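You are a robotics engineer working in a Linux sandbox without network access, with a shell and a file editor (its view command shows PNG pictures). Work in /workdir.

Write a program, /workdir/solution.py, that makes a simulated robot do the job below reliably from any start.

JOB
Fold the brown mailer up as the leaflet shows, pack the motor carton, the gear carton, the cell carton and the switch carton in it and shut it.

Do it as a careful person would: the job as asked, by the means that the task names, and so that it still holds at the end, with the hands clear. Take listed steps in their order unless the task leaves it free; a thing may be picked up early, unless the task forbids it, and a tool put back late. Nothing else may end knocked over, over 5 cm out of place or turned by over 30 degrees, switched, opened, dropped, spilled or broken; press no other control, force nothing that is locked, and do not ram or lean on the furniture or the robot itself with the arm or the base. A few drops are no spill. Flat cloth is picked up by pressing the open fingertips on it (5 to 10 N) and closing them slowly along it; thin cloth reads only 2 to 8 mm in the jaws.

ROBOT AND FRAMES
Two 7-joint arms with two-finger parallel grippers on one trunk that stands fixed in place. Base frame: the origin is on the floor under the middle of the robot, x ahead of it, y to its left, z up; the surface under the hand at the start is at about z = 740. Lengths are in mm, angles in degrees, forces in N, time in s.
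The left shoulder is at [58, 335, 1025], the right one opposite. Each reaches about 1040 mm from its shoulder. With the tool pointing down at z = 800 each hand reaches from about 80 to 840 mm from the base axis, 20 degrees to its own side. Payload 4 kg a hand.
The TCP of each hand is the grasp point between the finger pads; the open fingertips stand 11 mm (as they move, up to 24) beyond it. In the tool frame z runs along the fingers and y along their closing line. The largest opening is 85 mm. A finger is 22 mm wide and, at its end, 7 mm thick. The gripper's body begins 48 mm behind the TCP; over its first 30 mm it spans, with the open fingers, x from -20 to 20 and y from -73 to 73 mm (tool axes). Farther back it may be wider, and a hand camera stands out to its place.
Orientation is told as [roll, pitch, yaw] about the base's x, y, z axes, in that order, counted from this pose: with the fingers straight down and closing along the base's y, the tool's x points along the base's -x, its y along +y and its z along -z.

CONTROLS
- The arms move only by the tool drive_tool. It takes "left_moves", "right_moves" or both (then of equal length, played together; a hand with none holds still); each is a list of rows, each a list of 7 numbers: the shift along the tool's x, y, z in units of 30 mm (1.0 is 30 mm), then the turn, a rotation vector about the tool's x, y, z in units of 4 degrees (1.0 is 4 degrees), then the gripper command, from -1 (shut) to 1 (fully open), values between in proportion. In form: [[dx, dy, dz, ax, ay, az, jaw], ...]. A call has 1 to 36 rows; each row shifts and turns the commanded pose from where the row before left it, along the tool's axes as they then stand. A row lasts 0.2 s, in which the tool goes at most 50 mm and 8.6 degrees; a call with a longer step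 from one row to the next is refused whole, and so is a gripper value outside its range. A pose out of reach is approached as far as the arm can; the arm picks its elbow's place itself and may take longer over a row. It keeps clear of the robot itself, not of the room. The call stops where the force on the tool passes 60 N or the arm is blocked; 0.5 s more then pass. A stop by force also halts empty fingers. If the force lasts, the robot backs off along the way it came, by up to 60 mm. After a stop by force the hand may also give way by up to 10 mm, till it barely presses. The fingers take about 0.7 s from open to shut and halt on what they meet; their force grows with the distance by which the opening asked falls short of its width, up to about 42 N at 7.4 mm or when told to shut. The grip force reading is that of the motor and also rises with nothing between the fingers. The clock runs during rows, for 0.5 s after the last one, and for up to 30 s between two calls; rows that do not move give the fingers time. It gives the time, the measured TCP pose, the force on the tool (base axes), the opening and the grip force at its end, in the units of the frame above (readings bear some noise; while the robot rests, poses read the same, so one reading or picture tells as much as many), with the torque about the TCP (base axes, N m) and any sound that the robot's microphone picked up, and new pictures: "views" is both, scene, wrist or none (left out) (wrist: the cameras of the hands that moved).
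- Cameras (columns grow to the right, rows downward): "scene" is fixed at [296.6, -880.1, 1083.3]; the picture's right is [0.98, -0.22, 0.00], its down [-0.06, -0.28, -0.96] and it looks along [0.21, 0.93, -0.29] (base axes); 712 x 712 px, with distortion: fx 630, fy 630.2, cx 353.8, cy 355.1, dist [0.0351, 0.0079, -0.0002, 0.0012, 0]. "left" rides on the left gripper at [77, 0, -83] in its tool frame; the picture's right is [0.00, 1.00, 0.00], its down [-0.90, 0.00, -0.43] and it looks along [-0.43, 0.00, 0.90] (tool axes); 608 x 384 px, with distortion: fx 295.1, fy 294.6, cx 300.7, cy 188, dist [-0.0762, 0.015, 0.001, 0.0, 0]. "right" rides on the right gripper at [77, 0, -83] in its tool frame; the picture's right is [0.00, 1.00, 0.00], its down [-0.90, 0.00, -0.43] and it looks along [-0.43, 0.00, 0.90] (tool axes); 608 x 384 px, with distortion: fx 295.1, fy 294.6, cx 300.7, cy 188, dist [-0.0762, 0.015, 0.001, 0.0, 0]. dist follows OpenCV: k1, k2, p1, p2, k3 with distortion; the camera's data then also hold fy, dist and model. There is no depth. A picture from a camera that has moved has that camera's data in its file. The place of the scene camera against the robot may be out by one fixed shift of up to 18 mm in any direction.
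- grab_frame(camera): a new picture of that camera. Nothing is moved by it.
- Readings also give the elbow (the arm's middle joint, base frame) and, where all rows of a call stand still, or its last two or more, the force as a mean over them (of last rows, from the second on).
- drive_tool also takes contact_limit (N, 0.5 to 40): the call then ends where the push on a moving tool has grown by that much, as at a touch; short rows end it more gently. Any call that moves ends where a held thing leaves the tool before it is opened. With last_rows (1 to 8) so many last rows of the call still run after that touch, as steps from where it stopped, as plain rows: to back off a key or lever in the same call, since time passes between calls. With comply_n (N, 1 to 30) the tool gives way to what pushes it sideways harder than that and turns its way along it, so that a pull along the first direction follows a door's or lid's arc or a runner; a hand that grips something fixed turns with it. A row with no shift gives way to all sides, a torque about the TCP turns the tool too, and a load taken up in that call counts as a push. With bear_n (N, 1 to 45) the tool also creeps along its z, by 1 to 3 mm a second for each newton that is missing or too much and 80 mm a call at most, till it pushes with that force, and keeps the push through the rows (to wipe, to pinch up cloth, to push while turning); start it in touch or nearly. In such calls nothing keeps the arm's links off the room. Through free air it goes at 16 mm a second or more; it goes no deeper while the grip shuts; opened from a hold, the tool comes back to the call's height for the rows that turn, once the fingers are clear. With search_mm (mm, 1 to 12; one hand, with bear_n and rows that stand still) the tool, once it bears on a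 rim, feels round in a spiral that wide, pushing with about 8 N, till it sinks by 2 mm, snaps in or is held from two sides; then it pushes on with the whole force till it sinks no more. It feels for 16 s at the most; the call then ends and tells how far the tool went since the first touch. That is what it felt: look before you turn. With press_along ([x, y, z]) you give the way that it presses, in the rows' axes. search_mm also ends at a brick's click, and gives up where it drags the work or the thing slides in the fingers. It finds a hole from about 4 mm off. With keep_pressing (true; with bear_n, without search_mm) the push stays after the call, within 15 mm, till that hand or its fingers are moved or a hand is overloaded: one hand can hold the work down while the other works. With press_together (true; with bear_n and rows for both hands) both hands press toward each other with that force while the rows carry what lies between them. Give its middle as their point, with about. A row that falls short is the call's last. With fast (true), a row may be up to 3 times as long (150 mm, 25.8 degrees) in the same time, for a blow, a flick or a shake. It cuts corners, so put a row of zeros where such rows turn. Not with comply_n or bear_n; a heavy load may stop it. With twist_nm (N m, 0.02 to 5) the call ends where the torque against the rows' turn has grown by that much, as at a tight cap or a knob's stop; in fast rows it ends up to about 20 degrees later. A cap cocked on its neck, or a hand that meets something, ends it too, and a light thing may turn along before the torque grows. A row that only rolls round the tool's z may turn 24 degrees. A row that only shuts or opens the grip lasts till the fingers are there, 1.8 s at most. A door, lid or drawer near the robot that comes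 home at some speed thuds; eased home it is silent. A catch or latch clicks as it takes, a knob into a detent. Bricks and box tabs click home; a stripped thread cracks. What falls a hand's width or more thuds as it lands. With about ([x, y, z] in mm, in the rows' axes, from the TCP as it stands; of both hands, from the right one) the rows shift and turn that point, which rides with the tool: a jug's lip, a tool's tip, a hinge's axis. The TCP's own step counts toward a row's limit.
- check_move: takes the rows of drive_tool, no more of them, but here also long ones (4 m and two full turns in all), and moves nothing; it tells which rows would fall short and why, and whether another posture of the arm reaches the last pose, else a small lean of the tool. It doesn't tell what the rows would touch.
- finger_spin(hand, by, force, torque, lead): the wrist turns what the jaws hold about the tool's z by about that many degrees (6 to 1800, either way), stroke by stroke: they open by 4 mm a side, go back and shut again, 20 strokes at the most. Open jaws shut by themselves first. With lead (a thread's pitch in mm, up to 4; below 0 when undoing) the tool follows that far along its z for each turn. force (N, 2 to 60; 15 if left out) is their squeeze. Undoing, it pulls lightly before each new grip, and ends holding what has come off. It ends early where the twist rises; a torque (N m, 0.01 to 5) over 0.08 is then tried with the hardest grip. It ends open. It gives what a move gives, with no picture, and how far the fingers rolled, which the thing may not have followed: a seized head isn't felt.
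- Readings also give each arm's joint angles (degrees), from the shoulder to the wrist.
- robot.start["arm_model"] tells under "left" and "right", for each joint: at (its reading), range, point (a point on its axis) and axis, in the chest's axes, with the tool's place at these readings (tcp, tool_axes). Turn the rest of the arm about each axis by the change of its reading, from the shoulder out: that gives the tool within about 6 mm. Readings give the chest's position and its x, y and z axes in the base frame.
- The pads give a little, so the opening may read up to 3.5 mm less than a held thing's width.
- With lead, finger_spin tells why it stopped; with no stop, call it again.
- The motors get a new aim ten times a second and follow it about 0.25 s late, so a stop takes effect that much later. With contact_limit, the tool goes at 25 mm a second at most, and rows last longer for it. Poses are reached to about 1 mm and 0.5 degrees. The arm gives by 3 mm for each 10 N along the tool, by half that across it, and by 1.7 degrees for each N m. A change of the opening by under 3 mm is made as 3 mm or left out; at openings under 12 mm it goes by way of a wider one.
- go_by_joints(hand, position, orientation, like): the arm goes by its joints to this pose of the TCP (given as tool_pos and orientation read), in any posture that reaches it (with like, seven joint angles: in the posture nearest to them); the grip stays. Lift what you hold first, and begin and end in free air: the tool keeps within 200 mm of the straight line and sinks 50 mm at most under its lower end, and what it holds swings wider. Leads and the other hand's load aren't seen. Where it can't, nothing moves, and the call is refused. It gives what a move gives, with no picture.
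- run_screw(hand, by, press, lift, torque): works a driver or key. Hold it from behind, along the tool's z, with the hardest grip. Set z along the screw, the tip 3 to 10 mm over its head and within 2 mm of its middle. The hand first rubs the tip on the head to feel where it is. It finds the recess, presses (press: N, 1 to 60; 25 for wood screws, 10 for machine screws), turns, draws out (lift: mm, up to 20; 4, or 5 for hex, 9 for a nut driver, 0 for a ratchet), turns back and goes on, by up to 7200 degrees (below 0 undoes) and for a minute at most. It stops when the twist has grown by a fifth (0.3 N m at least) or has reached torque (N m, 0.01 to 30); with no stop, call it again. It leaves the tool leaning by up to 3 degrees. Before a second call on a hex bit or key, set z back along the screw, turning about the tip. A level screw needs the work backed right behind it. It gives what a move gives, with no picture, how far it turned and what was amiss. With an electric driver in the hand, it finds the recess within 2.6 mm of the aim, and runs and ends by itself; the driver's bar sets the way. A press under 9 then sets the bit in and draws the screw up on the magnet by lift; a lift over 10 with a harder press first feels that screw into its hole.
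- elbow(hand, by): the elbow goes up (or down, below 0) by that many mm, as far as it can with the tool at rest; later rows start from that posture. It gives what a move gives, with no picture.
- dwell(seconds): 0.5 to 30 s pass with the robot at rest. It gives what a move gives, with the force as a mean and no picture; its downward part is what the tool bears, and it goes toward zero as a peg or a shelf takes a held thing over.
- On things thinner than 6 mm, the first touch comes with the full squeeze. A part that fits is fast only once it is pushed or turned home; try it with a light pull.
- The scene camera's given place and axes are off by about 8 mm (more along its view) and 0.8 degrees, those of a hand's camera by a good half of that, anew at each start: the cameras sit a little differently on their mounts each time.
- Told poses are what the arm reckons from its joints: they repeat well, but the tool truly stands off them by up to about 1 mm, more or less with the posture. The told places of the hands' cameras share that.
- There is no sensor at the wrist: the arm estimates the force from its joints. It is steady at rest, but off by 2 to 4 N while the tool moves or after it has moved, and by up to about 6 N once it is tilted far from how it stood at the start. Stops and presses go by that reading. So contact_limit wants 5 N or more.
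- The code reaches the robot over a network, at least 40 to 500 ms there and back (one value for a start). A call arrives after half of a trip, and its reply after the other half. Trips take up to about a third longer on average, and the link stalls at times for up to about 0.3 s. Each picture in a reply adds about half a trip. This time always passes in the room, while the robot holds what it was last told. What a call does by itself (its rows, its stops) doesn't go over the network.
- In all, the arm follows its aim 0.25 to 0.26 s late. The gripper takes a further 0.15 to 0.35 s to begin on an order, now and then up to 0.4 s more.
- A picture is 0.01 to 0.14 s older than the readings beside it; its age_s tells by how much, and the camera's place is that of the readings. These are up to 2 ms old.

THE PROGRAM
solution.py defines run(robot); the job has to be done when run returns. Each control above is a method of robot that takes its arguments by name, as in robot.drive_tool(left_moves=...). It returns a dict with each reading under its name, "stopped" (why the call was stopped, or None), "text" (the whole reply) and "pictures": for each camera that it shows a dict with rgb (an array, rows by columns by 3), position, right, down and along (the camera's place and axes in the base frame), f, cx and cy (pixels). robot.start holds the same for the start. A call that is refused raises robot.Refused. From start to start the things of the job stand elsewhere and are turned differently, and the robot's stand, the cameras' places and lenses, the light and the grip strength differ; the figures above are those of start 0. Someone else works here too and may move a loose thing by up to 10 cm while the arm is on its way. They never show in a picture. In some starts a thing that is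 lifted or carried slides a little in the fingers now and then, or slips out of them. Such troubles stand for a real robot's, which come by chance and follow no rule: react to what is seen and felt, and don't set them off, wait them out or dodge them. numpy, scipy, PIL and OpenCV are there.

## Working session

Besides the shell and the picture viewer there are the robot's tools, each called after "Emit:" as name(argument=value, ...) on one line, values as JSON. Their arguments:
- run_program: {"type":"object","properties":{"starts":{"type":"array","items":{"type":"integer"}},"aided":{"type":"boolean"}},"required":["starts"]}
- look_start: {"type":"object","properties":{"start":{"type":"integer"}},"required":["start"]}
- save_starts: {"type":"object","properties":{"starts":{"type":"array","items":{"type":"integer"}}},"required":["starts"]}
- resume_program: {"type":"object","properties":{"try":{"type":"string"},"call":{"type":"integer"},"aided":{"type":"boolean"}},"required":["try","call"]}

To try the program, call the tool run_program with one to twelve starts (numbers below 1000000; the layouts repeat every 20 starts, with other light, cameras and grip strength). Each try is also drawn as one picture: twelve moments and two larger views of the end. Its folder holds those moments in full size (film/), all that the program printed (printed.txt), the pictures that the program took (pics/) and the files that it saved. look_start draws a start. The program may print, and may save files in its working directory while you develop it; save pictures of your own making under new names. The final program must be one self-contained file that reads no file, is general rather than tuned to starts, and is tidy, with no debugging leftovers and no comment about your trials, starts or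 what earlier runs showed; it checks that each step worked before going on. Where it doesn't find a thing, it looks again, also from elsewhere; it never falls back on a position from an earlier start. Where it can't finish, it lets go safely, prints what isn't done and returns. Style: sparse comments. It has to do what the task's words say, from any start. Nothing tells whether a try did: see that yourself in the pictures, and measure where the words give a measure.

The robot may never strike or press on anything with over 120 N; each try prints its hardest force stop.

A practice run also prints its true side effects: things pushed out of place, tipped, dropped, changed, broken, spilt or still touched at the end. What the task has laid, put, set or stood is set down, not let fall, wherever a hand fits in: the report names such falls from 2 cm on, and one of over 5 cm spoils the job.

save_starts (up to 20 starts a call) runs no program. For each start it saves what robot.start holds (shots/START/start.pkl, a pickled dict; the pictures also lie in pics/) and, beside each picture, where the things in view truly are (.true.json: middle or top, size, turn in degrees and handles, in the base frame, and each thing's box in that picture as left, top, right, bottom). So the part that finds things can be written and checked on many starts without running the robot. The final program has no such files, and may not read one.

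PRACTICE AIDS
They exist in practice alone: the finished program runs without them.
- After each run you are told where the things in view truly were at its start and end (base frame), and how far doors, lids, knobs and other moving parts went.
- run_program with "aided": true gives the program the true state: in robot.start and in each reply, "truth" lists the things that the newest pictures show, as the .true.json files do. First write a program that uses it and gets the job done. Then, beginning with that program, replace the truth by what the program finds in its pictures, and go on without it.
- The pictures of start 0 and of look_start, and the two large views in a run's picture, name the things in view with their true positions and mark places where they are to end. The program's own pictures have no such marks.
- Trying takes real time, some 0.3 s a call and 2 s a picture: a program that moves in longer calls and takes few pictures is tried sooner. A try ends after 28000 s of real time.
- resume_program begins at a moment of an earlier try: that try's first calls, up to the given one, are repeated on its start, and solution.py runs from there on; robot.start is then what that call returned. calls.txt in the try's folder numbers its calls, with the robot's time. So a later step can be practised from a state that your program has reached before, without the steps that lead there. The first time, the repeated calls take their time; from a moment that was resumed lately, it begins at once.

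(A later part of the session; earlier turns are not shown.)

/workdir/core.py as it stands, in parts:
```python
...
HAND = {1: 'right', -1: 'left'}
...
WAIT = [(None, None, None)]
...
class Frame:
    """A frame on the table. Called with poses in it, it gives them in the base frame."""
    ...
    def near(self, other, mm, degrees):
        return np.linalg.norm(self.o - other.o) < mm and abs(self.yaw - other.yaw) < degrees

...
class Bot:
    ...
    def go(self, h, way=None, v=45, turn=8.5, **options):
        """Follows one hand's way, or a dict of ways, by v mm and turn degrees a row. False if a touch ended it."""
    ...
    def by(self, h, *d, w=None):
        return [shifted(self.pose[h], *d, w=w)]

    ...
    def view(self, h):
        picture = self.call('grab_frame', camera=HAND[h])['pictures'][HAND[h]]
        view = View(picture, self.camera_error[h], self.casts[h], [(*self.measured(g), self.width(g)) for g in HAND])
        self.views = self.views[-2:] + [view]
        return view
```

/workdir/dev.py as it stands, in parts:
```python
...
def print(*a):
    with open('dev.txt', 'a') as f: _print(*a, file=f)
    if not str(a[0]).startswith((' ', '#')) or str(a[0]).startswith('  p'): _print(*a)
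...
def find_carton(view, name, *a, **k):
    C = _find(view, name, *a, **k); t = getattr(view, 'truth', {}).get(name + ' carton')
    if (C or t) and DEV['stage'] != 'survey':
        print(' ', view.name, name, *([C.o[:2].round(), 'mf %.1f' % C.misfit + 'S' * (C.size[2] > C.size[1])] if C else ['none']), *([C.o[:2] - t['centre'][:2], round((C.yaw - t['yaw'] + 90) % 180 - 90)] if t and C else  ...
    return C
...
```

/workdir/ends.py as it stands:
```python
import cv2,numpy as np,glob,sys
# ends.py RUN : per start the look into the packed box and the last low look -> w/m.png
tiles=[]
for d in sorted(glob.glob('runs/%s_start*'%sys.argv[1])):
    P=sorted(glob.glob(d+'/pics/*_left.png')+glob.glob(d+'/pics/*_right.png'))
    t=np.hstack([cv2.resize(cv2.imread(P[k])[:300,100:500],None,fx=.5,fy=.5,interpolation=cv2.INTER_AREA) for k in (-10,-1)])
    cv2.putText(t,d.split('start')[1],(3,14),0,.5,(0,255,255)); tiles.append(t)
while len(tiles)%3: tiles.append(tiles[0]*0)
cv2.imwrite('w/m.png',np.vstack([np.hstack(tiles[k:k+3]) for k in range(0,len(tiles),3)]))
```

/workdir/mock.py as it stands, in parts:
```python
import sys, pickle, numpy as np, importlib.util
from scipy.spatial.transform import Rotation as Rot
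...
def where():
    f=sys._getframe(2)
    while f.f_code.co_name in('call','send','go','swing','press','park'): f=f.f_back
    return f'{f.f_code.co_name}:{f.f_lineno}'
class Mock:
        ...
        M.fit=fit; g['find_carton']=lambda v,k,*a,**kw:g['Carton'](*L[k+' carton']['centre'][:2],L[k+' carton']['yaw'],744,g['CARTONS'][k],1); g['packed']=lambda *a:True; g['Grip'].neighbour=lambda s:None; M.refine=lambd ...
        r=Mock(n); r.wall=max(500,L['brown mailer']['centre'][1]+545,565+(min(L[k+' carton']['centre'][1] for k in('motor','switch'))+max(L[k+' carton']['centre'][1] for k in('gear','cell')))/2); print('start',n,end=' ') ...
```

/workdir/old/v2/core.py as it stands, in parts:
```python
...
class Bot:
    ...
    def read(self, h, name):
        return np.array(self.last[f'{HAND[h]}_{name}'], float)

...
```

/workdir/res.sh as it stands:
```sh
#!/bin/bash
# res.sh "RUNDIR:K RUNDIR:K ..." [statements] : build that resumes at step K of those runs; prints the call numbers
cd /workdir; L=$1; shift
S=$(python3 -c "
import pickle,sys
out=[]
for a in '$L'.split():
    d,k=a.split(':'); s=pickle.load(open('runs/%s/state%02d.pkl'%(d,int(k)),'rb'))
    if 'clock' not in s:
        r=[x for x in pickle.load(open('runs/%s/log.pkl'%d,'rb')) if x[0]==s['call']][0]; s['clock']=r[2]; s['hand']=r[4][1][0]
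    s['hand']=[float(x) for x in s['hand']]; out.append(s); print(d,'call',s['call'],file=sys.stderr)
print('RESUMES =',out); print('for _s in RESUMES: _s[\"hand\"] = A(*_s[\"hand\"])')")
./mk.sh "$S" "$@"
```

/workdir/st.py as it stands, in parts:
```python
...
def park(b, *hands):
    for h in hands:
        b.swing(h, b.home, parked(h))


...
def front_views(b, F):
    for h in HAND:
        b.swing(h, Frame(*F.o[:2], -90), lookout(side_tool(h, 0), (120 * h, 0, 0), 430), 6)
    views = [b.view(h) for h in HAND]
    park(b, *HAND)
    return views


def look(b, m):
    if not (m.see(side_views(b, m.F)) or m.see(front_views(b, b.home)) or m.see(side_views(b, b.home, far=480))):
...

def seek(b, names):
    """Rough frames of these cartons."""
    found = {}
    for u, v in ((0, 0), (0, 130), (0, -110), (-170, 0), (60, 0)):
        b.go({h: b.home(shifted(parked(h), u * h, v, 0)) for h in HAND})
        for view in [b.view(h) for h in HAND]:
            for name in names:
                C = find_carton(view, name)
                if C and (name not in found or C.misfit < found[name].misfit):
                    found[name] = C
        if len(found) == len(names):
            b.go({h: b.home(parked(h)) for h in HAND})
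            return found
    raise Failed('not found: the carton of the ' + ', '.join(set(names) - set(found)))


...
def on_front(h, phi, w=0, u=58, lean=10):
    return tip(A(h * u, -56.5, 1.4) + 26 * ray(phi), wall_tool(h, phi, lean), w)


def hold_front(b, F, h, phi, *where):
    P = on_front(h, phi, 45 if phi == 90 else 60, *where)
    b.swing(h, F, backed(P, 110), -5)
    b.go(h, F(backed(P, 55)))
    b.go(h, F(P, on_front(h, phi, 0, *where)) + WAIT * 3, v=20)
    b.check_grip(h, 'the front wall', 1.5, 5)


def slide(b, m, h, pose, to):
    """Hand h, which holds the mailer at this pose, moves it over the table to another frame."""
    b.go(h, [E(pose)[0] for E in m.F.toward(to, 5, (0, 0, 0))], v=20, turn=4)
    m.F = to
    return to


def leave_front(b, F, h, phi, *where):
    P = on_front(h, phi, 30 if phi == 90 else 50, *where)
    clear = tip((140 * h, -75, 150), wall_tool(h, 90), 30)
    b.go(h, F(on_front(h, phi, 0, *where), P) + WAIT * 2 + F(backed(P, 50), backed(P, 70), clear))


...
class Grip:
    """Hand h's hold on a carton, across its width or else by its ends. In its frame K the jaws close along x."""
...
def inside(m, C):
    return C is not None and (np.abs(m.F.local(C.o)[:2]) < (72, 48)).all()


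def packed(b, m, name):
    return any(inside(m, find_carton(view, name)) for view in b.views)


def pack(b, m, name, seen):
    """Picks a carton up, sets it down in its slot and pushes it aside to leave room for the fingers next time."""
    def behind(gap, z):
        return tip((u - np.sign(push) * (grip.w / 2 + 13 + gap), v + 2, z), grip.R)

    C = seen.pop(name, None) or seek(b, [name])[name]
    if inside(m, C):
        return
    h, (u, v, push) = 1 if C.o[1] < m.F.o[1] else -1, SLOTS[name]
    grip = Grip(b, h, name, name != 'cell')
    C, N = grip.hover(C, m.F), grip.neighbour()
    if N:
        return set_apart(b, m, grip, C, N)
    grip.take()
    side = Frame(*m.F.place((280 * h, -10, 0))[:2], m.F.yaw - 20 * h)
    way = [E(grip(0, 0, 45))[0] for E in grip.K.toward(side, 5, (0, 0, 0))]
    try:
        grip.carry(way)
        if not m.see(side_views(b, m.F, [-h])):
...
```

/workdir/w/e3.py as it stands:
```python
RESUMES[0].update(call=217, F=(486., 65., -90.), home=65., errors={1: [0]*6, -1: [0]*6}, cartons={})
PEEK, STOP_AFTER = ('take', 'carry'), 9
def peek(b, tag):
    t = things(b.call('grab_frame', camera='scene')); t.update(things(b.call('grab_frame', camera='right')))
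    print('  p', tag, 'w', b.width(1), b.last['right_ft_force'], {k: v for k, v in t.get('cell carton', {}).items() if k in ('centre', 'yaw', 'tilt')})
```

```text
truly, at the end (base frame, mm): white kit tray middle [538.0, -255.0, 745.0], turned 32.0 degrees; white kit tray middle [517.0, 459.0, 745.0], turned 86.0 degrees; brown mailer right wall top middle [474.0, -11.0, 800.0], turned to 88.6 degrees (shut 90.0, open 0.0); brown mailer left wall top middle [469.0, 159.0, 800.0], turned to 89.7 degrees (shut 90.0, open 0.0); brown mailer right outer wall middle [475.0, -15.0, 771.0], turned to 89.5 degrees (shut 90.0, open 0.0); brown mailer left outer wall middle [469.0, 162.0, 771.0], turned to 89.5 degrees (shut 90.0, open 0.0); brown mailer right lid wing middle [474.0, -4.0, 777.0], turned to 88.9 degrees (shut 90.0, open 0.0); brown mailer left lid wing middle [470.0, 151.0, 777.0], turned to 88.9 degrees (shut 90.0, open 0.0); brown mailer right inner wall middle [474.0, -8.0, 771.0], turned to 90.7 degrees (shut 90.0, open 0.0); brown mailer left inner wall middle [470.0, 155.0, 771.0], turned to 89.6 degrees (shut 90.0, open 0.0); brown mailer lid middle [472.0, 74.0, 799.0], turned to 89.8 degrees (shut 90.0, open 0.0); brown mailer tuck flap middle [418.0, 72.0, 772.0], turned to 89.8 degrees (shut 90.0, open 0.0); brown mailer front wall middle [415.0, 72.0, 770.0], turned to 89.4 degrees (shut 90.0, open 0.0); brown mailer back wall middle [528.0, 75.0, 771.0], turned to 91.0 degrees (shut 90.0, open 0.0)
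truly, parts that move: brown mailer right front ear turns from 90 (shut) to 0 (open) degrees: -0 at the start, -0 to 140.8 on the way, 89.5 at the end; brown mailer right inner wall turns from 90 (shut) to 0 (open) degrees: 0 at the start, 0 to 100.5 on the way, 90.7 at the end; brown mailer right wall top turns from 90 (shut) to 0 (open) degrees: 0 at the start, 0 to 99.2 on the way, 88.6 at the end; brown mailer left inner wall turns from 90 (shut) to 0 (open) degrees: 0 at the start, 0 to 100.5 on the way, 89.6 at the end; brown mailer left wall top turns from 90 (shut) to 0 (open) degrees: 0 at the start, 0 to 99.1 on the way, 89.7 at the end; brown mailer right outer wall turns from 90 (shut) to 0 (open) degrees: -0 at the start, -2.3 to 93.2 on the way, 89.5 at the end; brown mailer left outer wall turns from 90 (shut) to 0 (open) degrees: -0 at the start, -0 to 94.4 on the way, 89.5 at the end; brown mailer left back ear turns from 90 (shut) to 0 (open) degrees: 0 at the start, 0 to 134 on the way, 89.5 at the end
The mailer is folded, packed and shut.

start 136: the program ran to its end; ended at 871 s after 303 calls; force stops 0; side effects: none; picture: runs/070_start136/film.png
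truly, at the start (base frame, mm): brown mailer middle [476.0, 5.0, 741.0], turned -77.0 degrees; motor carton middle [493.0, 455.0, 755.0], turned 173.0 degrees; brown mailer inside top [480.0, 6.0, 743.0], turned -77.0 degrees; gear carton middle [468.0, -333.0, 754.0], turned 129.0 degrees; cell carton middle [537.0, -278.0, 753.0], turned 125.0 degrees; switch carton middle [488.0, 368.0, 753.0], turned 177.0 degrees; brown mailer left inner wall middle [436.0, 182.0, 741.0], turned to 0.0 degrees (shut 90.0, open 0.0); brown mailer left wall top middle [443.0, 151.0, 741.0], turned to 0.0 degrees (shut 90.0, open 0.0); brown mailer left back ear middle [534.0, 131.0, 741.0], turned to 0.0 degrees (shut 90.0, open 0.0); brown mailer left outer wall middle [450.0, 120.0, 741.0], turned to -0.0 degrees (shut 90.0, open 0.0); brown mailer left lid wing middle [620.0, 139.0, 741.0], turned to 0.0 degrees (shut 90.0, open 0.0); brown mailer right front ear middle [419.0, -121.0, 741.0], turned to -0.0 degrees (shut 90.0, open 0.0); brown mailer left front ear middle [370.0, 93.0, 741.0], turned to -0.0 degrees (shut 90.0, open 0.0); brown mailer right wall top middle [510.0, -141.0, 741.0], turned to 0.0 degrees (shut 90.0, open 0.0); brown mailer right outer wall middle [502.0, -109.0, 741.0], turned to -0.0 degrees (shut 90.0, open 0.0); brown mailer right inner wall middle [517.0, -172.0, 741.0], turned to 0.0 degrees (shut 90.0, open 0.0)
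truly, at the end (base frame, mm): white kit tray middle [502.0, -306.0, 745.0], turned 129.0 degrees; white kit tray middle [490.0, 411.0, 745.0], turned 177.0 degrees; brown mailer right wall top middle [473.0, -43.0, 800.0], turned to 88.9 degrees (shut 90.0, open 0.0); brown mailer left wall top middle [471.0, 128.0, 800.0], turned to 84.8 degrees (shut 90.0, open 0.0); brown mailer right outer wall middle [473.0, -46.0, 771.0], turned to 89.5 degrees (shut 90.0, open 0.0); brown mailer left outer wall middle [471.0, 131.0, 771.0], turned to 89.5 degrees (shut 90.0, open 0.0); brown mailer right lid wing middle [473.0, -35.0, 778.0], turned to 88.9 degrees (shut 90.0, open 0.0); brown mailer left lid wing middle [471.0, 120.0, 778.0], turned to 88.9 degrees (shut 90.0, open 0.0); brown mailer right inner wall middle [473.0, -39.0, 771.0], turned to 90.4 degrees (shut 90.0, open 0.0); brown mailer left inner wall middle [471.0, 124.0, 772.0], turned to 94.5 degrees (shut 90.0, open 0.0); brown mailer lid middle [472.0, 43.0, 799.0], turned to 89.7 degrees (shut 90.0, open 0.0); brown mailer tuck flap middle [418.0, 42.0, 773.0], turned to 89.9 degrees (shut 90.0, open 0.0); brown mailer front wall middle [415.0, 42.0, 770.0], turned to 89.3 degrees (shut 90.0, open 0.0); brown mailer back wall middle [528.0, 43.0, 771.0], turned to 91.0 degrees (shut 90.0, open 0.0); red lead middle [704.0, 550.0, 743.0]
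truly, parts that move: brown mailer left inner wall turns from 90 (shut) to 0 (open) degrees: 0 at the start, 0 to 100.8 on the way, 94.5 at the end; brown mailer left wall top turns from 90 (shut) to 0 (open) degrees: 0 at the start, 0 to 99 on the way, 84.8 at the end; brown mailer left back ear turns from 90 (shut) to 0 (open) degrees: 0 at the start, 0 to 131.9 on the way, 89.5 at the end; brown mailer left outer wall turns from 90 (shut) to 0 (open) degrees: -0 at the start, -0 to 93.4 on the way, 89.5 at the end; brown mailer left lid wing turns from 90 (shut) to 0 (open) degrees: 0 at the start, -1 to 119.3 on the way, 88.9 at the end; brown mailer right front ear turns from 90 (shut) to 0 (open) degrees: -0 at the start, -0 to 144.8 on the way, 89.5 at the end; brown mailer left front ear turns from 90 (shut) to 0 (open) degrees: -0 at the start, -0 to 146 on the way, 89.5 at the end; brown mailer right wall top turns from 90 (shut) to 0 (open) degrees: 0 at the start, 0 to 98.6 on the way, 88.9 at the end
The mailer is folded, packed and shut.

start 137: the program ran to its end; ended at 831 s after 303 calls; force stops 0; side effects: none; picture: runs/070_start137/film.png
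truly, at the start (base frame, mm): brown mailer middle [387.0, 61.0, 741.0], turned -74.0 degrees; motor carton middle [511.0, 379.0, 755.0], turned 61.0 degrees; brown mailer inside top [390.0, 62.0, 743.0], turned -74.0 degrees; gear carton middle [357.0, -368.0, 754.0], turned 167.0 degrees; cell carton middle [376.0, -282.0, 753.0], turned 163.0 degrees; switch carton middle [432.0, 416.0, 753.0], turned 65.0 degrees; brown mailer left lid wing middle [523.0, 202.0, 741.0], turned to 0.0 degrees (shut 90.0, open 0.0); brown mailer left back ear middle [437.0, 190.0, 741.0], turned to 0.0 degrees (shut 90.0, open 0.0); brown mailer right inner wall middle [437.0, -114.0, 741.0], turned to 0.0 degrees (shut 90.0, open 0.0); brown mailer right wall top middle [428.0, -83.0, 741.0], turned to 0.0 degrees (shut 90.0, open 0.0); brown mailer lid middle [550.0, 108.0, 741.0], turned to -0.0 degrees (shut 90.0, open 0.0); brown mailer right outer wall middle [419.0, -52.0, 741.0], turned to -0.0 degrees (shut 90.0, open 0.0); brown mailer back wall middle [469.0, 85.0, 741.0], turned to -0.0 degrees (shut 90.0, open 0.0); brown mailer left outer wall middle [354.0, 174.0, 741.0], turned to -0.0 degrees (shut 90.0, open 0.0); brown mailer left wall top middle [345.0, 205.0, 741.0], turned to 0.0 degrees (shut 90.0, open 0.0); brown mailer right back ear middle [498.0, -21.0, 741.0], turned to 0.0 degrees (shut 90.0, open 0.0)
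truly, at the end (base frame, mm): white kit tray middle [472.0, 397.0, 745.0], turned 65.0 degrees; white kit tray middle [366.0, -325.0, 745.0], turned 167.0 degrees; brown mailer right wall top middle [474.0, -41.0, 800.0], turned to 86.4 degrees (shut 90.0, open 0.0); brown mailer left wall top middle [469.0, 130.0, 800.0], turned to 82.9 degrees (shut 90.0, open 0.0); brown mailer right outer wall middle [474.0, -44.0, 771.0], turned to 89.5 degrees (shut 90.0, open 0.0); brown mailer left outer wall middle [469.0, 133.0, 771.0], turned to 89.6 degrees (shut 90.0, open 0.0); brown mailer right lid wing middle [474.0, -33.0, 777.0], turned to 88.9 degrees (shut 90.0, open 0.0); brown mailer right inner wall middle [474.0, -37.0, 771.0], turned to 92.9 degrees (shut 90.0, open 0.0); brown mailer left lid wing middle [470.0, 122.0, 777.0], turned to 88.9 degrees (shut 90.0, open 0.0); brown mailer left inner wall middle [469.0, 126.0, 772.0], turned to 96.3 degrees (shut 90.0, open 0.0); red lead middle [604.0, 550.0, 743.0]; brown mailer lid middle [472.0, 45.0, 798.0], turned to 90.3 degrees (shut 90.0, open 0.0); teal club t-shirt middle [669.0, -481.0, 772.0], its own corners (two of the hem, then the upper outer ends) [[665.0, -402.0, 741.0], [673.0, -474.0, 741.0], [571.0, -530.0, 741.0], [746.0, -426.0, 741.0]], the middle of its top edge [647.0, -565.0, 745.0], 20% lying open; brown mailer tuck flap middle [418.0, 43.0, 772.0], turned to 89.3 degrees (shut 90.0, open 0.0); brown mailer front wall middle [415.0, 43.0, 770.0], turned to 89.4 degrees (shut 90.0, open 0.0); brown mailer back wall middle [528.0, 46.0, 771.0], turned to 91.0 degrees (shut 90.0, open 0.0)
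truly, parts that move: brown mailer left lid wing turns from 90 (shut) to 0 (open) degrees: 0 at the start, -0.8 to 118.8 on the way, 88.9 at the end; brown mailer left back ear turns from 90 (shut) to 0 (open) degrees: 0 at the start, 0 to 131 on the way, 89.5 at the end; brown mailer right inner wall turns from 90 (shut) to 0 (open) degrees: 0 at the start, 0 to 100.9 on the way, 92.9 at the end; brown mailer right wall top turns from 90 (shut) to 0 (open) degrees: 0 at the start, 0 to 99 on the way, 86.4 at the end; brown mailer lid turns from 90 (shut) to 0 (open) degrees: -0 at the start, -10.1 to 90.3 on the way, 90.3 at the end; brown mailer right outer wall turns from 90 (shut) to 0 (open) degrees: -0 at the start, -2.8 to 92.2 on the way, 89.5 at the end; brown mailer back wall turns from 90 (shut) to 0 (open) degrees: -0 at the start, -0 to 139.2 on the way, 91 at the end; brown mailer left outer wall turns from 90 (shut) to 0 (open) degrees: -0 at the start, -0 to 93.5 on the way, 89.6 at the end
The mailer is folded, packed and shut.

start 138: the program ran to its end; ended at 880 s after 303 calls; force stops 0; side effects: none; picture: runs/070_start138/film.png
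truly, at the start (base frame, mm): brown mailer middle [530.0, -79.0, 741.0], turned -109.0 degrees; motor carton middle [520.0, 336.0, 755.0], turned 168.0 degrees; brown mailer inside top [534.0, -81.0, 743.0], turned -109.0 degrees; gear carton middle [676.0, -391.0, 754.0], turned -108.0 degrees; cell carton middle [592.0, -364.0, 753.0], turned -112.0 degrees; switch carton middle [507.0, 249.0, 753.0], turned 172.0 degrees; brown mailer right inner wall middle [470.0, -251.0, 741.0], turned to 0.0 degrees (shut 90.0, open 0.0); brown mailer right wall top middle [480.0, -221.0, 741.0], turned to 0.0 degrees (shut 90.0, open 0.0); brown mailer right outer wall middle [491.0, -190.0, 741.0], turned to -0.0 degrees (shut 90.0, open 0.0); brown mailer left front ear middle [487.0, 52.0, 741.0], turned to -0.0 degrees (shut 90.0, open 0.0); brown mailer right back ear middle [573.0, -211.0, 741.0], turned to 0.0 degrees (shut 90.0, open 0.0); brown mailer right front ear middle [414.0, -155.0, 741.0], turned to -0.0 degrees (shut 90.0, open 0.0); brown mailer left wall top middle [580.0, 62.0, 741.0], turned to 0.0 degrees (shut 90.0, open 0.0); brown mailer left outer wall middle [569.0, 31.0, 741.0], turned to -0.0 degrees (shut 90.0, open 0.0); brown mailer left inner wall middle [591.0, 92.0, 741.0], turned to 0.0 degrees (shut 90.0, open 0.0); brown mailer front wall middle [450.0, -51.0, 741.0], turned to 0.0 degrees (shut 90.0, open 0.0)
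truly, at the end (base frame, mm): white kit tray middle [513.0, 292.0, 745.0], turned 172.0 degrees; brown mailer right wall top middle [472.0, -130.0, 800.0], turned to 87.4 degrees (shut 90.0, open 0.0); brown mailer left wall top middle [476.0, 41.0, 800.0], turned to 88.0 degrees (shut 90.0, open 0.0); white kit tray middle [634.0, -378.0, 745.0], turned -108.0 degrees; brown mailer right outer wall middle [472.0, -133.0, 771.0], turned to 89.5 degrees (shut 90.0, open 0.0); brown mailer left outer wall middle [476.0, 44.0, 771.0], turned to 89.5 degrees (shut 90.0, open 0.0); brown mailer left lid wing middle [476.0, 33.0, 777.0], turned to 88.9 degrees (shut 90.0, open 0.0); brown mailer right inner wall middle [472.0, -126.0, 771.0], turned to 91.9 degrees (shut 90.0, open 0.0); brown mailer left inner wall middle [476.0, 37.0, 771.0], turned to 91.3 degrees (shut 90.0, open 0.0); brown mailer lid middle [475.0, -44.0, 798.0], turned to 90.6 degrees (shut 90.0, open 0.0); brown mailer tuck flap middle [420.0, -43.0, 771.0], turned to 89.0 degrees (shut 90.0, open 0.0); brown mailer front wall middle [417.0, -43.0, 770.0], turned to 89.4 degrees (shut 90.0, open 0.0); brown mailer back wall middle [530.0, -46.0, 771.0], turned to 91.0 degrees (shut 90.0, open 0.0); red lead middle [703.0, 450.0, 743.0]
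truly, parts that move: brown mailer right inner wall turns from 90 (shut) to 0 (open) degrees: 0 at the start, 0 to 100.7 on the way, 91.9 at the end; brown mailer right wall top turns from 90 (shut) to 0 (open) degrees: 0 at the start, 0 to 98.9 on the way, 87.4 at the end; brown mailer right outer wall turns from 90 (shut) to 0 (open) degrees: -0 at the start, -2.5 to 93.6 on the way, 89.5 at the end; brown mailer left front ear turns from 90 (shut) to 0 (open) degrees: -0 at the start, -0 to 140.6 on the way, 89.5 at the end; brown mailer right back ear turns from 90 (shut) to 0 (open) degrees: 0 at the start, -2 to 129.3 on the way, 89.5 at the end; brown mailer right front ear turns from 90 (shut) to 0 (open) degrees: -0 at the start, -0 to 146.6 on the way, 89.5 at the end; brown mailer left wall top turns from 90 (shut) to 0 (open) degrees: 0 at the start, 0 to 99 on the way, 88 at the end; brown mailer left outer wall turns from 90 (shut) to 0 (open) degrees: -0 at the start, -0 to 92.9 on the way, 89.5 at the end
The mailer is folded, packed and shut.

start 139: the program ran to its end; ended at 889 s after 303 calls; force stops 0; side effects: none; picture: runs/070_start139/film.png
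truly, at the start (base frame, mm): brown mailer middle [356.0, -63.0, 741.0], turned -68.0 degrees; motor carton middle [369.0, 284.0, 755.0], turned 118.0 degrees; brown mailer inside top [360.0, -61.0, 743.0], turned -68.0 degrees; gear carton middle [336.0, -443.0, 754.0], turned 161.0 degrees; cell carton middle [365.0, -360.0, 753.0], turned 157.0 degrees; switch carton middle [295.0, 238.0, 753.0], turned 122.0 degrees; brown mailer left lid wing middle [478.0, 92.0, 741.0], turned to 0.0 degrees (shut 90.0, open 0.0); brown mailer tuck flap middle [588.0, 31.0, 741.0], turned to -0.0 degrees (shut 90.0, open 0.0); brown mailer lid middle [514.0, 1.0, 741.0], turned to -0.0 degrees (shut 90.0, open 0.0); brown mailer left back ear middle [393.0, 71.0, 741.0], turned to 0.0 degrees (shut 90.0, open 0.0); brown mailer back wall middle [436.0, -31.0, 741.0], turned to -0.0 degrees (shut 90.0, open 0.0); brown mailer right lid wing middle [551.0, -90.0, 741.0], turned to 0.0 degrees (shut 90.0, open 0.0); mailer leaflet middle [793.0, 4.0, 873.0], turned -99.0 degrees; brown mailer left outer wall middle [312.0, 46.0, 741.0], turned to -0.0 degrees (shut 90.0, open 0.0); brown mailer left wall top middle [300.0, 76.0, 741.0], turned to 0.0 degrees (shut 90.0, open 0.0); brown mailer left inner wall middle [288.0, 106.0, 741.0], turned to 0.0 degrees (shut 90.0, open 0.0)
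truly, at the end (base frame, mm): white kit tray middle [350.0, -402.0, 745.0], turned 161.0 degrees; white kit tray middle [332.0, 261.0, 745.0], turned 122.0 degrees; brown mailer right wall top middle [474.0, -131.0, 800.0], turned to 87.9 degrees (shut 90.0, open 0.0); brown mailer left wall top middle [472.0, 39.0, 800.0], turned to 85.7 degrees (shut 90.0, open 0.0); brown mailer right outer wall middle [474.0, -135.0, 771.0], turned to 89.5 degrees (shut 90.0, open 0.0); brown mailer left outer wall middle [472.0, 42.0, 771.0], turned to 89.5 degrees (shut 90.0, open 0.0); brown mailer right lid wing middle [474.0, -124.0, 778.0], turned to 88.9 degrees (shut 90.0, open 0.0); brown mailer left lid wing middle [472.0, 31.0, 778.0], turned to 88.9 degrees (shut 90.0, open 0.0); brown mailer right inner wall middle [474.0, -128.0, 771.0], turned to 91.4 degrees (shut 90.0, open 0.0); brown mailer left inner wall middle [472.0, 35.0, 772.0], turned to 93.6 degrees (shut 90.0, open 0.0); red lead middle [553.0, 450.0, 743.0]; teal club t-shirt middle [620.0, -581.0, 772.0], its own corners (two of the hem, then the upper outer ends) [[615.0, -502.0, 741.0], [623.0, -574.0, 741.0], [521.0, -630.0, 741.0], [696.0, -526.0, 741.0]], the middle of its top edge [597.0, -665.0, 745.0], 20% lying open; red plug middle [663.0, 424.0, 746.0], turned -90.0 degrees; brown mailer lid middle [473.0, -46.0, 799.0], turned to 89.8 degrees (shut 90.0, open 0.0); brown mailer tuck flap middle [419.0, -47.0, 773.0], turned to 89.8 degrees (shut 90.0, open 0.0); brown mailer front wall middle [416.0, -47.0, 770.0], turned to 89.4 degrees (shut 90.0, open 0.0)
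truly, parts that move: brown mailer left lid wing turns from 90 (shut) to 0 (open) degrees: 0 at the start, -0.1 to 119.1 on the way, 88.9 at the end; brown mailer tuck flap turns from 90 (shut) to 0 (open) degrees: -0 at the start, -0.3 to 107.9 on the way, 89.8 at the end; brown mailer lid turns from 90 (shut) to 0 (open) degrees: -0 at the start, -11.3 to 89.8 on the way, 89.8 at the end; brown mailer left back ear turns from 90 (shut) to 0 (open) degrees: 0 at the start, 0 to 131.6 on the way, 89.5 at the end; brown mailer back wall turns from 90 (shut) to 0 (open) degrees: -0 at the start, -0.1 to 139.2 on the way, 90.9 at the end; brown mailer right lid wing turns from 90 (shut) to 0 (open) degrees: 0 at the start, -2.9 to 118.9 on the way, 88.9 at the end; brown mailer left outer wall turns from 90 (shut) to 0 (open) degrees: -0 at the start, -0 to 93.6 on the way, 89.5 at the end; brown mailer left wall top turns from 90 (shut) to 0 (open) degrees: 0 at the start, 0 to 99.2 on the way, 85.7 at the end
The mailer is folded, packed and shut.
```

```bash
cd /workdir
python3 ends.py 070; sed -n 222,275p runs/070_start134/calls.txt | awk '{printf "%s:%s:%s ", $1,$2,substr($4,1,2)}'; echo; sed -n 118,150p runs/070_start133/calls.txt | awk '{printf "%s:%s:%s ", $1,$2,substr($4,1,2)}'; echo; ls runs/070_start134/pics/*.png | sed 's/.*\///' | tail -42 | tr '\n' ' '; cat w/faults.py | cut -c1-220
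```

```text
222:570.1:go 223:571.4:dr 224:571.4:gr 225:572.7:dr 226:572.7:gr 227:573.7:dr 228:575.8:dr 229:577.9:dr 230:580.5:dr 231:583.8:dr 232:583.9:gr 233:586.7:dr 234:588.0:dr 235:589.4:dr 236:590.7:dr 237:593.0:dr 238:595.4:dr 239:596.1:dr 240:597.6:dr 241:598.9:go 242:602.4:go 243:605.3:dr 244:605.4:gr 245:605.5:gr 246:608.3:dr 247:609.3:dr 248:609.3:gr 249:609.4:gr 250:610.7:dr 251:610.7:gr 252:610.9:gr 253:613.5:dr 254:613.5:gr 255:613.6:gr 256:616.1:dr 257:616.1:gr 258:616.2:gr 259:618.5:dr 260:622.8:go 261:624.0:dr 262:624.0:gr 263:625.2:dr 264:625.3:gr 265:626.4:dr 266:627.6:dr 267:630.0:dr 268:632.4:dr 269:633.1:dr 270:634.8:dr 271:636.0:go 272:639.0:go 273:641.5:dr 274:641.6:gr 275:641.7:gr 
118:328.9:dr 119:342.3:go 120:354.3:go 121:357.1:dr 122:357.2:gr 123:357.5:gr 124:360.4:dr 125:363.5:dr 126:365.9:dr 127:366.7:dr 128:367.5:dr 129:368.8:go 130:370.1:go 131:372.9:dr 132:373.0:gr 133:373.2:gr 134:376.5:dr 135:387.6:go 136:390.9:dr 137:393.3:dr 138:404.6:go 139:406.6:dr 140:410.0:dr 141:416.5:dr 142:419.2:dr 143:424.6:dr 144:426.3:dr 145:427.5:dr 146:428.5:dr 147:429.7:dr 148:431.3:dr 149:433.0:dr 150:435.2:dr 
300_right.png 301_left.png 306_left.png 308_left.png 318_right.png 319_left.png 322_right.png 323_left.png 325_right.png 326_left.png 328_right.png 329_left.png 331_right.png 332_left.png 337_left.png 339_left.png 349_right.png 350_left.png 353_right.png 354_left.png 356_right.png 357_left.png 359_right.png 360_left.png 362_right.png 363_left.png 368_left.png 370_left.png 380_right.png 381_left.png 384_right.png 385_left.png 387_right.png 388_left.png 390_right.png 391_left.png 393_right.png 394_left.png 399_left.png 401_left.png 411_right.png 412_left.png XY = {0: (524.0, -4.0), 1: (527.0, -27.0), 2: (507.0, 44.0), 3: (568.0, -26.0), 4: (422.0, 76.0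), 5: (549.0, 6.0), 6: (524.0, 138.0), 7: (430.0, 14.0), 8: (525.0, -145.0), 9: (423.0, 130.0), 10: (491.0, -98.0), 11: (434.

import inspect
FAULTS = {0: 'carry', 1: 'arc', 2: 'moved1', 3: 'lifted', 4: 'block', 5: 'overbox', 6: 'beside', 7: 'moved5', 8: 'wings', 10: 'carry'}
STOPS = dict(carry=2, arc=2, moved1=2, lifted=4, block=5, moved5=6)
_go2, _step2, _front, _see2, _survey2 = Bot.go, step, on_front, Mailer.see, survey
def once(name):
    if DEV.get('fault') == name:
        DEV['fault'] = None; print('FAULT', name, DEV['calls']); return True
def survey(b):
    global STOP_AFTER
    m, c = _survey2(b)
    DEV['fault'] = FAULTS.get(min(XY, key=lambda n: np.linalg.norm(m.F.o[:2] - XY[n]))); STOP_AFTER = STOPS.get(DEV['fault'])
    return m, c
def slip(b, h, w=40):
    _go2(b, h, b.by(h, 0, 0, 0, w=w) + WAIT * 6 + b.by(h, 0, 0, 0, w=0) + WAIT * 3)
def _fgo(b, h, way=None, **k):
    f = sys._getframe(1); name = f.f_code.co_name; DEV[name] = DEV.get(name, 0) + 1; n = DEV[name]
    if name == 'crease_walls' and n == 1 and once('carry'):
        _go2(b, h, way[:4], **k); slip(b, h, 85); way = way[4:]
    r = _go2(b, h, way, **k)
    if name == 'crease_walls' and n == 2 and once('arc'): slip(b, h, 85)
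    if name == 'crease_side' and n == 1 and once('lifted'): slip(b, 1, 85)
    if name == 'carry' and n == 4 and once('overbox'): slip(b, h, 60)
    if name == 'carry' and n == 7 and once('beside'): slip(b, h, 60)
    return r
Bot.go = _fgo
def on_front(h, phi, *a, **k):
    return _front(h, 97 if phi == 87.4 and once('block') else phi, *a, **k)
def _fsee(m, views):
    ok = _see2(m, views)
    if sys._getframe(1).f_code.co_name == 'lift_front' and DEV.get('fault') == 'moved1':
        sys._getframe(1).f_locals['F'].o += (25, 35, 0); m.F = sys._getframe(1).f_locals['F']; once('moved1')
    return ok
Mailer.see = _fsee
def step(b, m, what, *a):
    if DEV.get('k') == 4 and once('moved5'): m.F = Frame(m.F.o[0] + 30, m.F.o[1] + 40, m.F.yaw + 8)
    if DEV.get('k') == 10 and once('wings'): m.F = Frame(m.F.o[0], m.F.o[1] + 18, m.F.yaw)
    _step2(b, m, what, *a)
```

View /workdir/w/m.png

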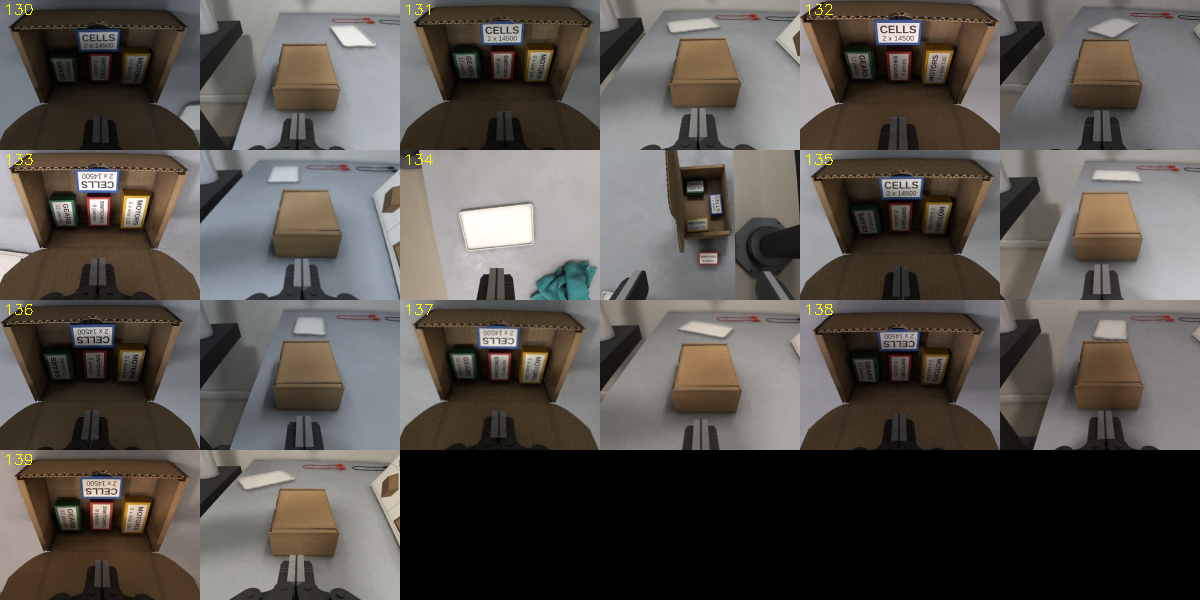

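```bash
cd /workdir && python3 - <<'E'
s=open('st.py').read()
def rep(a,b):
    global s
    assert s.count(a)==1,a
    s=s.replace(a,b)
rep('''def packed(b, m, name):
    return any(inside(m, find_carton(view, name)) for view in b.views)
''','''def packed(b, m, name):
    return any(inside(m, find_carton(view, name)) for view in b.views)


def make_room(b, m, h, C):
    """Slides the box home, or as far past it as hand h needs to get at a carton that lies beside it."""
    x, y, _ = b.home.o
    to = Frame(x, y + h * np.clip(215 - h * (y - C.o[1]), 0, 125), -90)
    if not m.F.near(to, 25, 12):
        hold_front(b, m.F, -h, 90)
        leave_front(b, slide(b, m, -h, on_front(-h, 90), to), -h, 90)
        park(b, -h)
''')
rep('''    C = seen.pop(name, None) or seek(b, [name])[name]
''','''    C = seen.pop(name, None) or best_of(b.views[-2:], name) or seek(b, [name])[name]
''')
rep('''    grip = Grip(b, h, name, name != 'cell')
''','''    make_room(b, m, h, C)
    grip = Grip(b, h, name, name != 'cell')
''')
rep('''def seek(b, names):
    """Rough frames of these cartons."""
    found = {}
''','''def best_of(views, name):
    return min(filter(None, [find_carton(view, name) for view in views]), key=lambda C: C.misfit, default=None)


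def seek(b, names):
    """Rough frames of these cartons."""
    found = {}
''')
rep('''        for view in [b.view(h) for h in HAND]:
            for name in names:
                C = find_carton(view, name)
                if C and (name not in found or C.misfit < found[name].misfit):
                    found[name] = C
''','''        views = [b.view(h) for h in HAND]
        for name in names:
            C = best_of(views, name)
            if C and (name not in found or C.misfit < found[name].misfit):
                found[name] = C
''')
open('st.py','w').write(s)
m=open('mock.py').read()
m=m.replace("        r=Mock(n);","""        if os.environ.get('NEAR'):
            pk=g['pack']
            def pack(b,m,name,seen,pk=pk,g=g,Frame=Frame):
                C=seen[name]; h=1 if C.o[1]<b.home.o[1] else -1; C=seen[name]=g['Carton'](b.home.o[0]-10,b.home.o[1]-h*108,float(os.environ['NEAR'])+90*(name=='cell'),744,C.size,1); g['find_carton']=lambda *a:C; pk(b,m,name,seen)
            g['pack']=pack
        r=Mock(n);""").replace("import sys,","import os, sys,")
open('mock.py','w').write(m)
E
NEAR=5 python3 mock.py 0 6 8 10 14 18 | sed 's/\[press_with_palm[^]]*\] *//g' | cut -c1-700
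```

```text
start 0 The mailer is folded, packed and shut.
time 615
start 6 The mailer is folded, packed and shut.
time 615
start 8 The mailer is folded, packed and shut.
time 620
start 10 The mailer is folded, packed and shut.
time 614
start 14 The mailer is folded, packed and shut.
time 612
start 18 The mailer is folded, packed and shut.
time 611
```

```bash
cd /workdir && sed -i "s/C=seen\[name\]; h=1 if/m.F=b.home; C=seen[name]; h=1 if/" mock.py && for a in 5 60 130; do NEAR=$a python3 mock.py 6 8 10 18 | sed 's/\[press_with_palm[^]]*\] *//g' | cut -c1-500 | tr '\n' ' '; echo; done
cat > w/e4.py <<'E'
def drop_at(**where):
    _carry = Grip.carry
    def carry(g, way):
        b, m = g.b, DEV['m']
        if g.name in where and len(way) == 2 and way[0][0][2] > 800:
            u = where.pop(g.name); print('FAULT', g.name, u)
            b.go(g.h, m.F(g(u, -10, 82)), v=35); b.go(g.h, b.by(g.h, 0, 0, 0, w=g.w + 16) + WAIT * 4 + b.by(g.h, 0, 0, 0, w=0) + WAIT * 2)
        _carry(g, way)
    Grip.carry = carry
_step3 = step
def step(b, m, *a):
    DEV['m'] = m; _step3(b, m, *a)
E
./res.sh "046_start51:8" "$(head -1 w/e3.py)" "$(cat w/e4.py)" "drop_at(cell=104, switch=-112)"
```

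```text
start 6 The mailer is folded, packed and shut. time 720 start 8 [leave_front:621 l wall60] [leave_front:621 l wall60] The mailer is folded, packed and shut. time 725 start 10 [leave_front:621 l wall60] [leave_front:621 l wall60] The mailer is folded, packed and shut. time 719 start 18 The mailer is folded, packed and shut. time 716 
start 6 [carry:913 r ik296 [ 34 126 175 123 175 117 113] jump150] [carry:913 r ik290 [ 34 126 175 124 175 117 129]] [carry:913 r ik265 [ 39 126 175 112 175 117 142]] [carry:913 r ik204 [ 52  90 175  22 175 117 126] j4=2 jump85] [set_down:918 r ik56 [ 52 103 175  41 175 117 126]] [release:924 r ik56 [ 52  98 175  34 175 117 126]] [pack:996 r ik55 [ 50  83 175  16 175 117 128] j4=16] [pack:998 r ik191 [ 29  73 175   2 175 117 129] j4=2] The mailer is folded, packed and shut. time 744 start 8 [leave_front:621 l wall60] [leave_front:621 l wall60] The mailer is folded, packed and shut. time 749 start 10 [leave_front:621 l wall60] [leave_front:621 l wall60] The mailer is folded, packed and shut. time 743 start 18 The mailer is folded, packed and shut. time 740 
start 6 The mailer is folded, packed and shut. time 734 start 8 [leave_front:621 l wall60] [leave_front:621 l wall60] The mailer is folded, packed and shut. time 739 start 10 [leave_front:621 l wall60] [leave_front:621 l wall60] The mailer is folded, packed and shut. time 733 start 18 The mailer is folded, packed and shut. time 730 046_start51 call 200
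```

Emit:
resume_program(try="067_start124", call=217, aided=true)

```text
start 124: the program ran to its end; ended at 1038 s after 180 calls; force stops 0; side effects: none; picture: runs/071_start124/film.png
truly, at the start (base frame, mm): brown mailer middle [422.0, 76.0, 741.0], turned -144.0 degrees; motor carton middle [466.0, 429.0, 755.0], turned 90.0 degrees; brown mailer inside top [424.0, 73.0, 743.0], turned -144.0 degrees; gear carton middle [349.0, -292.0, 754.0], turned 30.0 degrees; cell carton middle [393.0, -368.0, 753.0], turned 26.0 degrees; switch carton middle [379.0, 423.0, 753.0], turned 95.0 degrees; brown mailer tuck flap middle [568.0, -127.0, 741.0], turned to -0.0 degrees (shut 90.0, open 0.0); brown mailer lid middle [521.0, -62.0, 741.0], turned to -0.0 degrees (shut 90.0, open 0.0); brown mailer right lid wing middle [442.0, -120.0, 741.0], turned to 0.0 degrees (shut 90.0, open 0.0); brown mailer left lid wing middle [601.0, -5.0, 741.0], turned to 0.0 degrees (shut 90.0, open 0.0); brown mailer back wall middle [472.0, 6.0, 741.0], turned to -0.0 degrees (shut 90.0, open 0.0); brown mailer left front ear middle [462.0, 208.0, 741.0], turned to -0.0 degrees (shut 90.0, open 0.0); brown mailer right back ear middle [382.0, -57.0, 741.0], turned to 0.0 degrees (shut 90.0, open 0.0); brown mailer left wall top middle [543.0, 164.0, 741.0], turned to 0.0 degrees (shut 90.0, open 0.0); brown mailer left inner wall middle [569.0, 182.0, 741.0], turned to 0.0 degrees (shut 90.0, open 0.0); brown mailer left outer wall middle [517.0, 145.0, 741.0], turned to -0.0 degrees (shut 90.0, open 0.0)
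truly, at the end (base frame, mm): white kit tray middle [422.0, 426.0, 745.0], turned 94.0 degrees; white kit tray middle [371.0, -330.0, 745.0], turned 30.0 degrees; brown mailer right wall top middle [474.0, -19.0, 800.0], turned to 84.1 degrees (shut 90.0, open 0.0); brown mailer left wall top middle [473.0, 151.0, 800.0], turned to 86.8 degrees (shut 90.0, open 0.0); brown mailer right outer wall middle [474.0, -23.0, 771.0], turned to 89.5 degrees (shut 90.0, open 0.0); brown mailer left outer wall middle [473.0, 154.0, 771.0], turned to 89.5 degrees (shut 90.0, open 0.0); brown mailer right lid wing middle [474.0, -11.0, 777.0], turned to 88.9 degrees (shut 90.0, open 0.0); brown mailer left lid wing middle [473.0, 143.0, 777.0], turned to 88.9 degrees (shut 90.0, open 0.0); brown mailer right inner wall middle [474.0, -15.0, 772.0], turned to 95.1 degrees (shut 90.0, open 0.0); brown mailer left inner wall middle [473.0, 147.0, 771.0], turned to 92.5 degrees (shut 90.0, open 0.0); red lead middle [553.0, 550.0, 743.0]; red plug middle [663.0, 524.0, 746.0], turned -90.0 degrees; teal club t-shirt middle [620.0, -481.0, 772.0], its own corners (two of the hem, then the upper outer ends) [[615.0, -402.0, 741.0], [623.0, -474.0, 741.0], [521.0, -530.0, 741.0], [696.0, -426.0, 741.0]], the middle of its top edge [597.0, -565.0, 745.0], 20% lying open; brown mailer lid middle [474.0, 66.0, 798.0], turned to 90.5 degrees (shut 90.0, open 0.0); red plug middle [662.0, 576.0, 746.0], turned -90.0 degrees; brown mailer tuck flap middle [420.0, 66.0, 771.0], turned to 89.1 degrees (shut 90.0, open 0.0)
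truly, parts that move: brown mailer tuck flap turns from 90 (shut) to 0 (open) degrees: -0 at the start, -0.1 to 107.8 on the way, 89.1 at the end; brown mailer lid turns from 90 (shut) to 0 (open) degrees: -0 at the start, -1.2 to 90.5 on the way, 90.5 at the end; brown mailer right lid wing turns from 90 (shut) to 0 (open) degrees: 0 at the start, -1.4 to 119.3 on the way, 88.9 at the end; brown mailer left lid wing turns from 90 (shut) to 0 (open) degrees: 0 at the start, -0.3 to 119.5 on the way, 88.9 at the end; brown mailer back wall turns from 90 (shut) to 0 (open) degrees: -0 at the start, -0 to 91.3 on the way, 91 at the end; brown mailer left front ear turns from 90 (shut) to 0 (open) degrees: -0 at the start, -0 to 89.5 on the way, 89.5 at the end; brown mailer right back ear turns from 90 (shut) to 0 (open) degrees: 0 at the start, 0 to 89.5 on the way, 89.5 at the end; brown mailer left wall top turns from 90 (shut) to 0 (open) degrees: 0 at the start, 0 to 86.8 on the way, 86.8 at the end
FAULT cell 104
packing the cell carton: the cell carton is not in the right hand
FAULT switch -112
packing the switch carton: the switch carton is not in the left hand
The mailer is folded, packed and shut.
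end t 1038.3 calls 397 clicks 0
```

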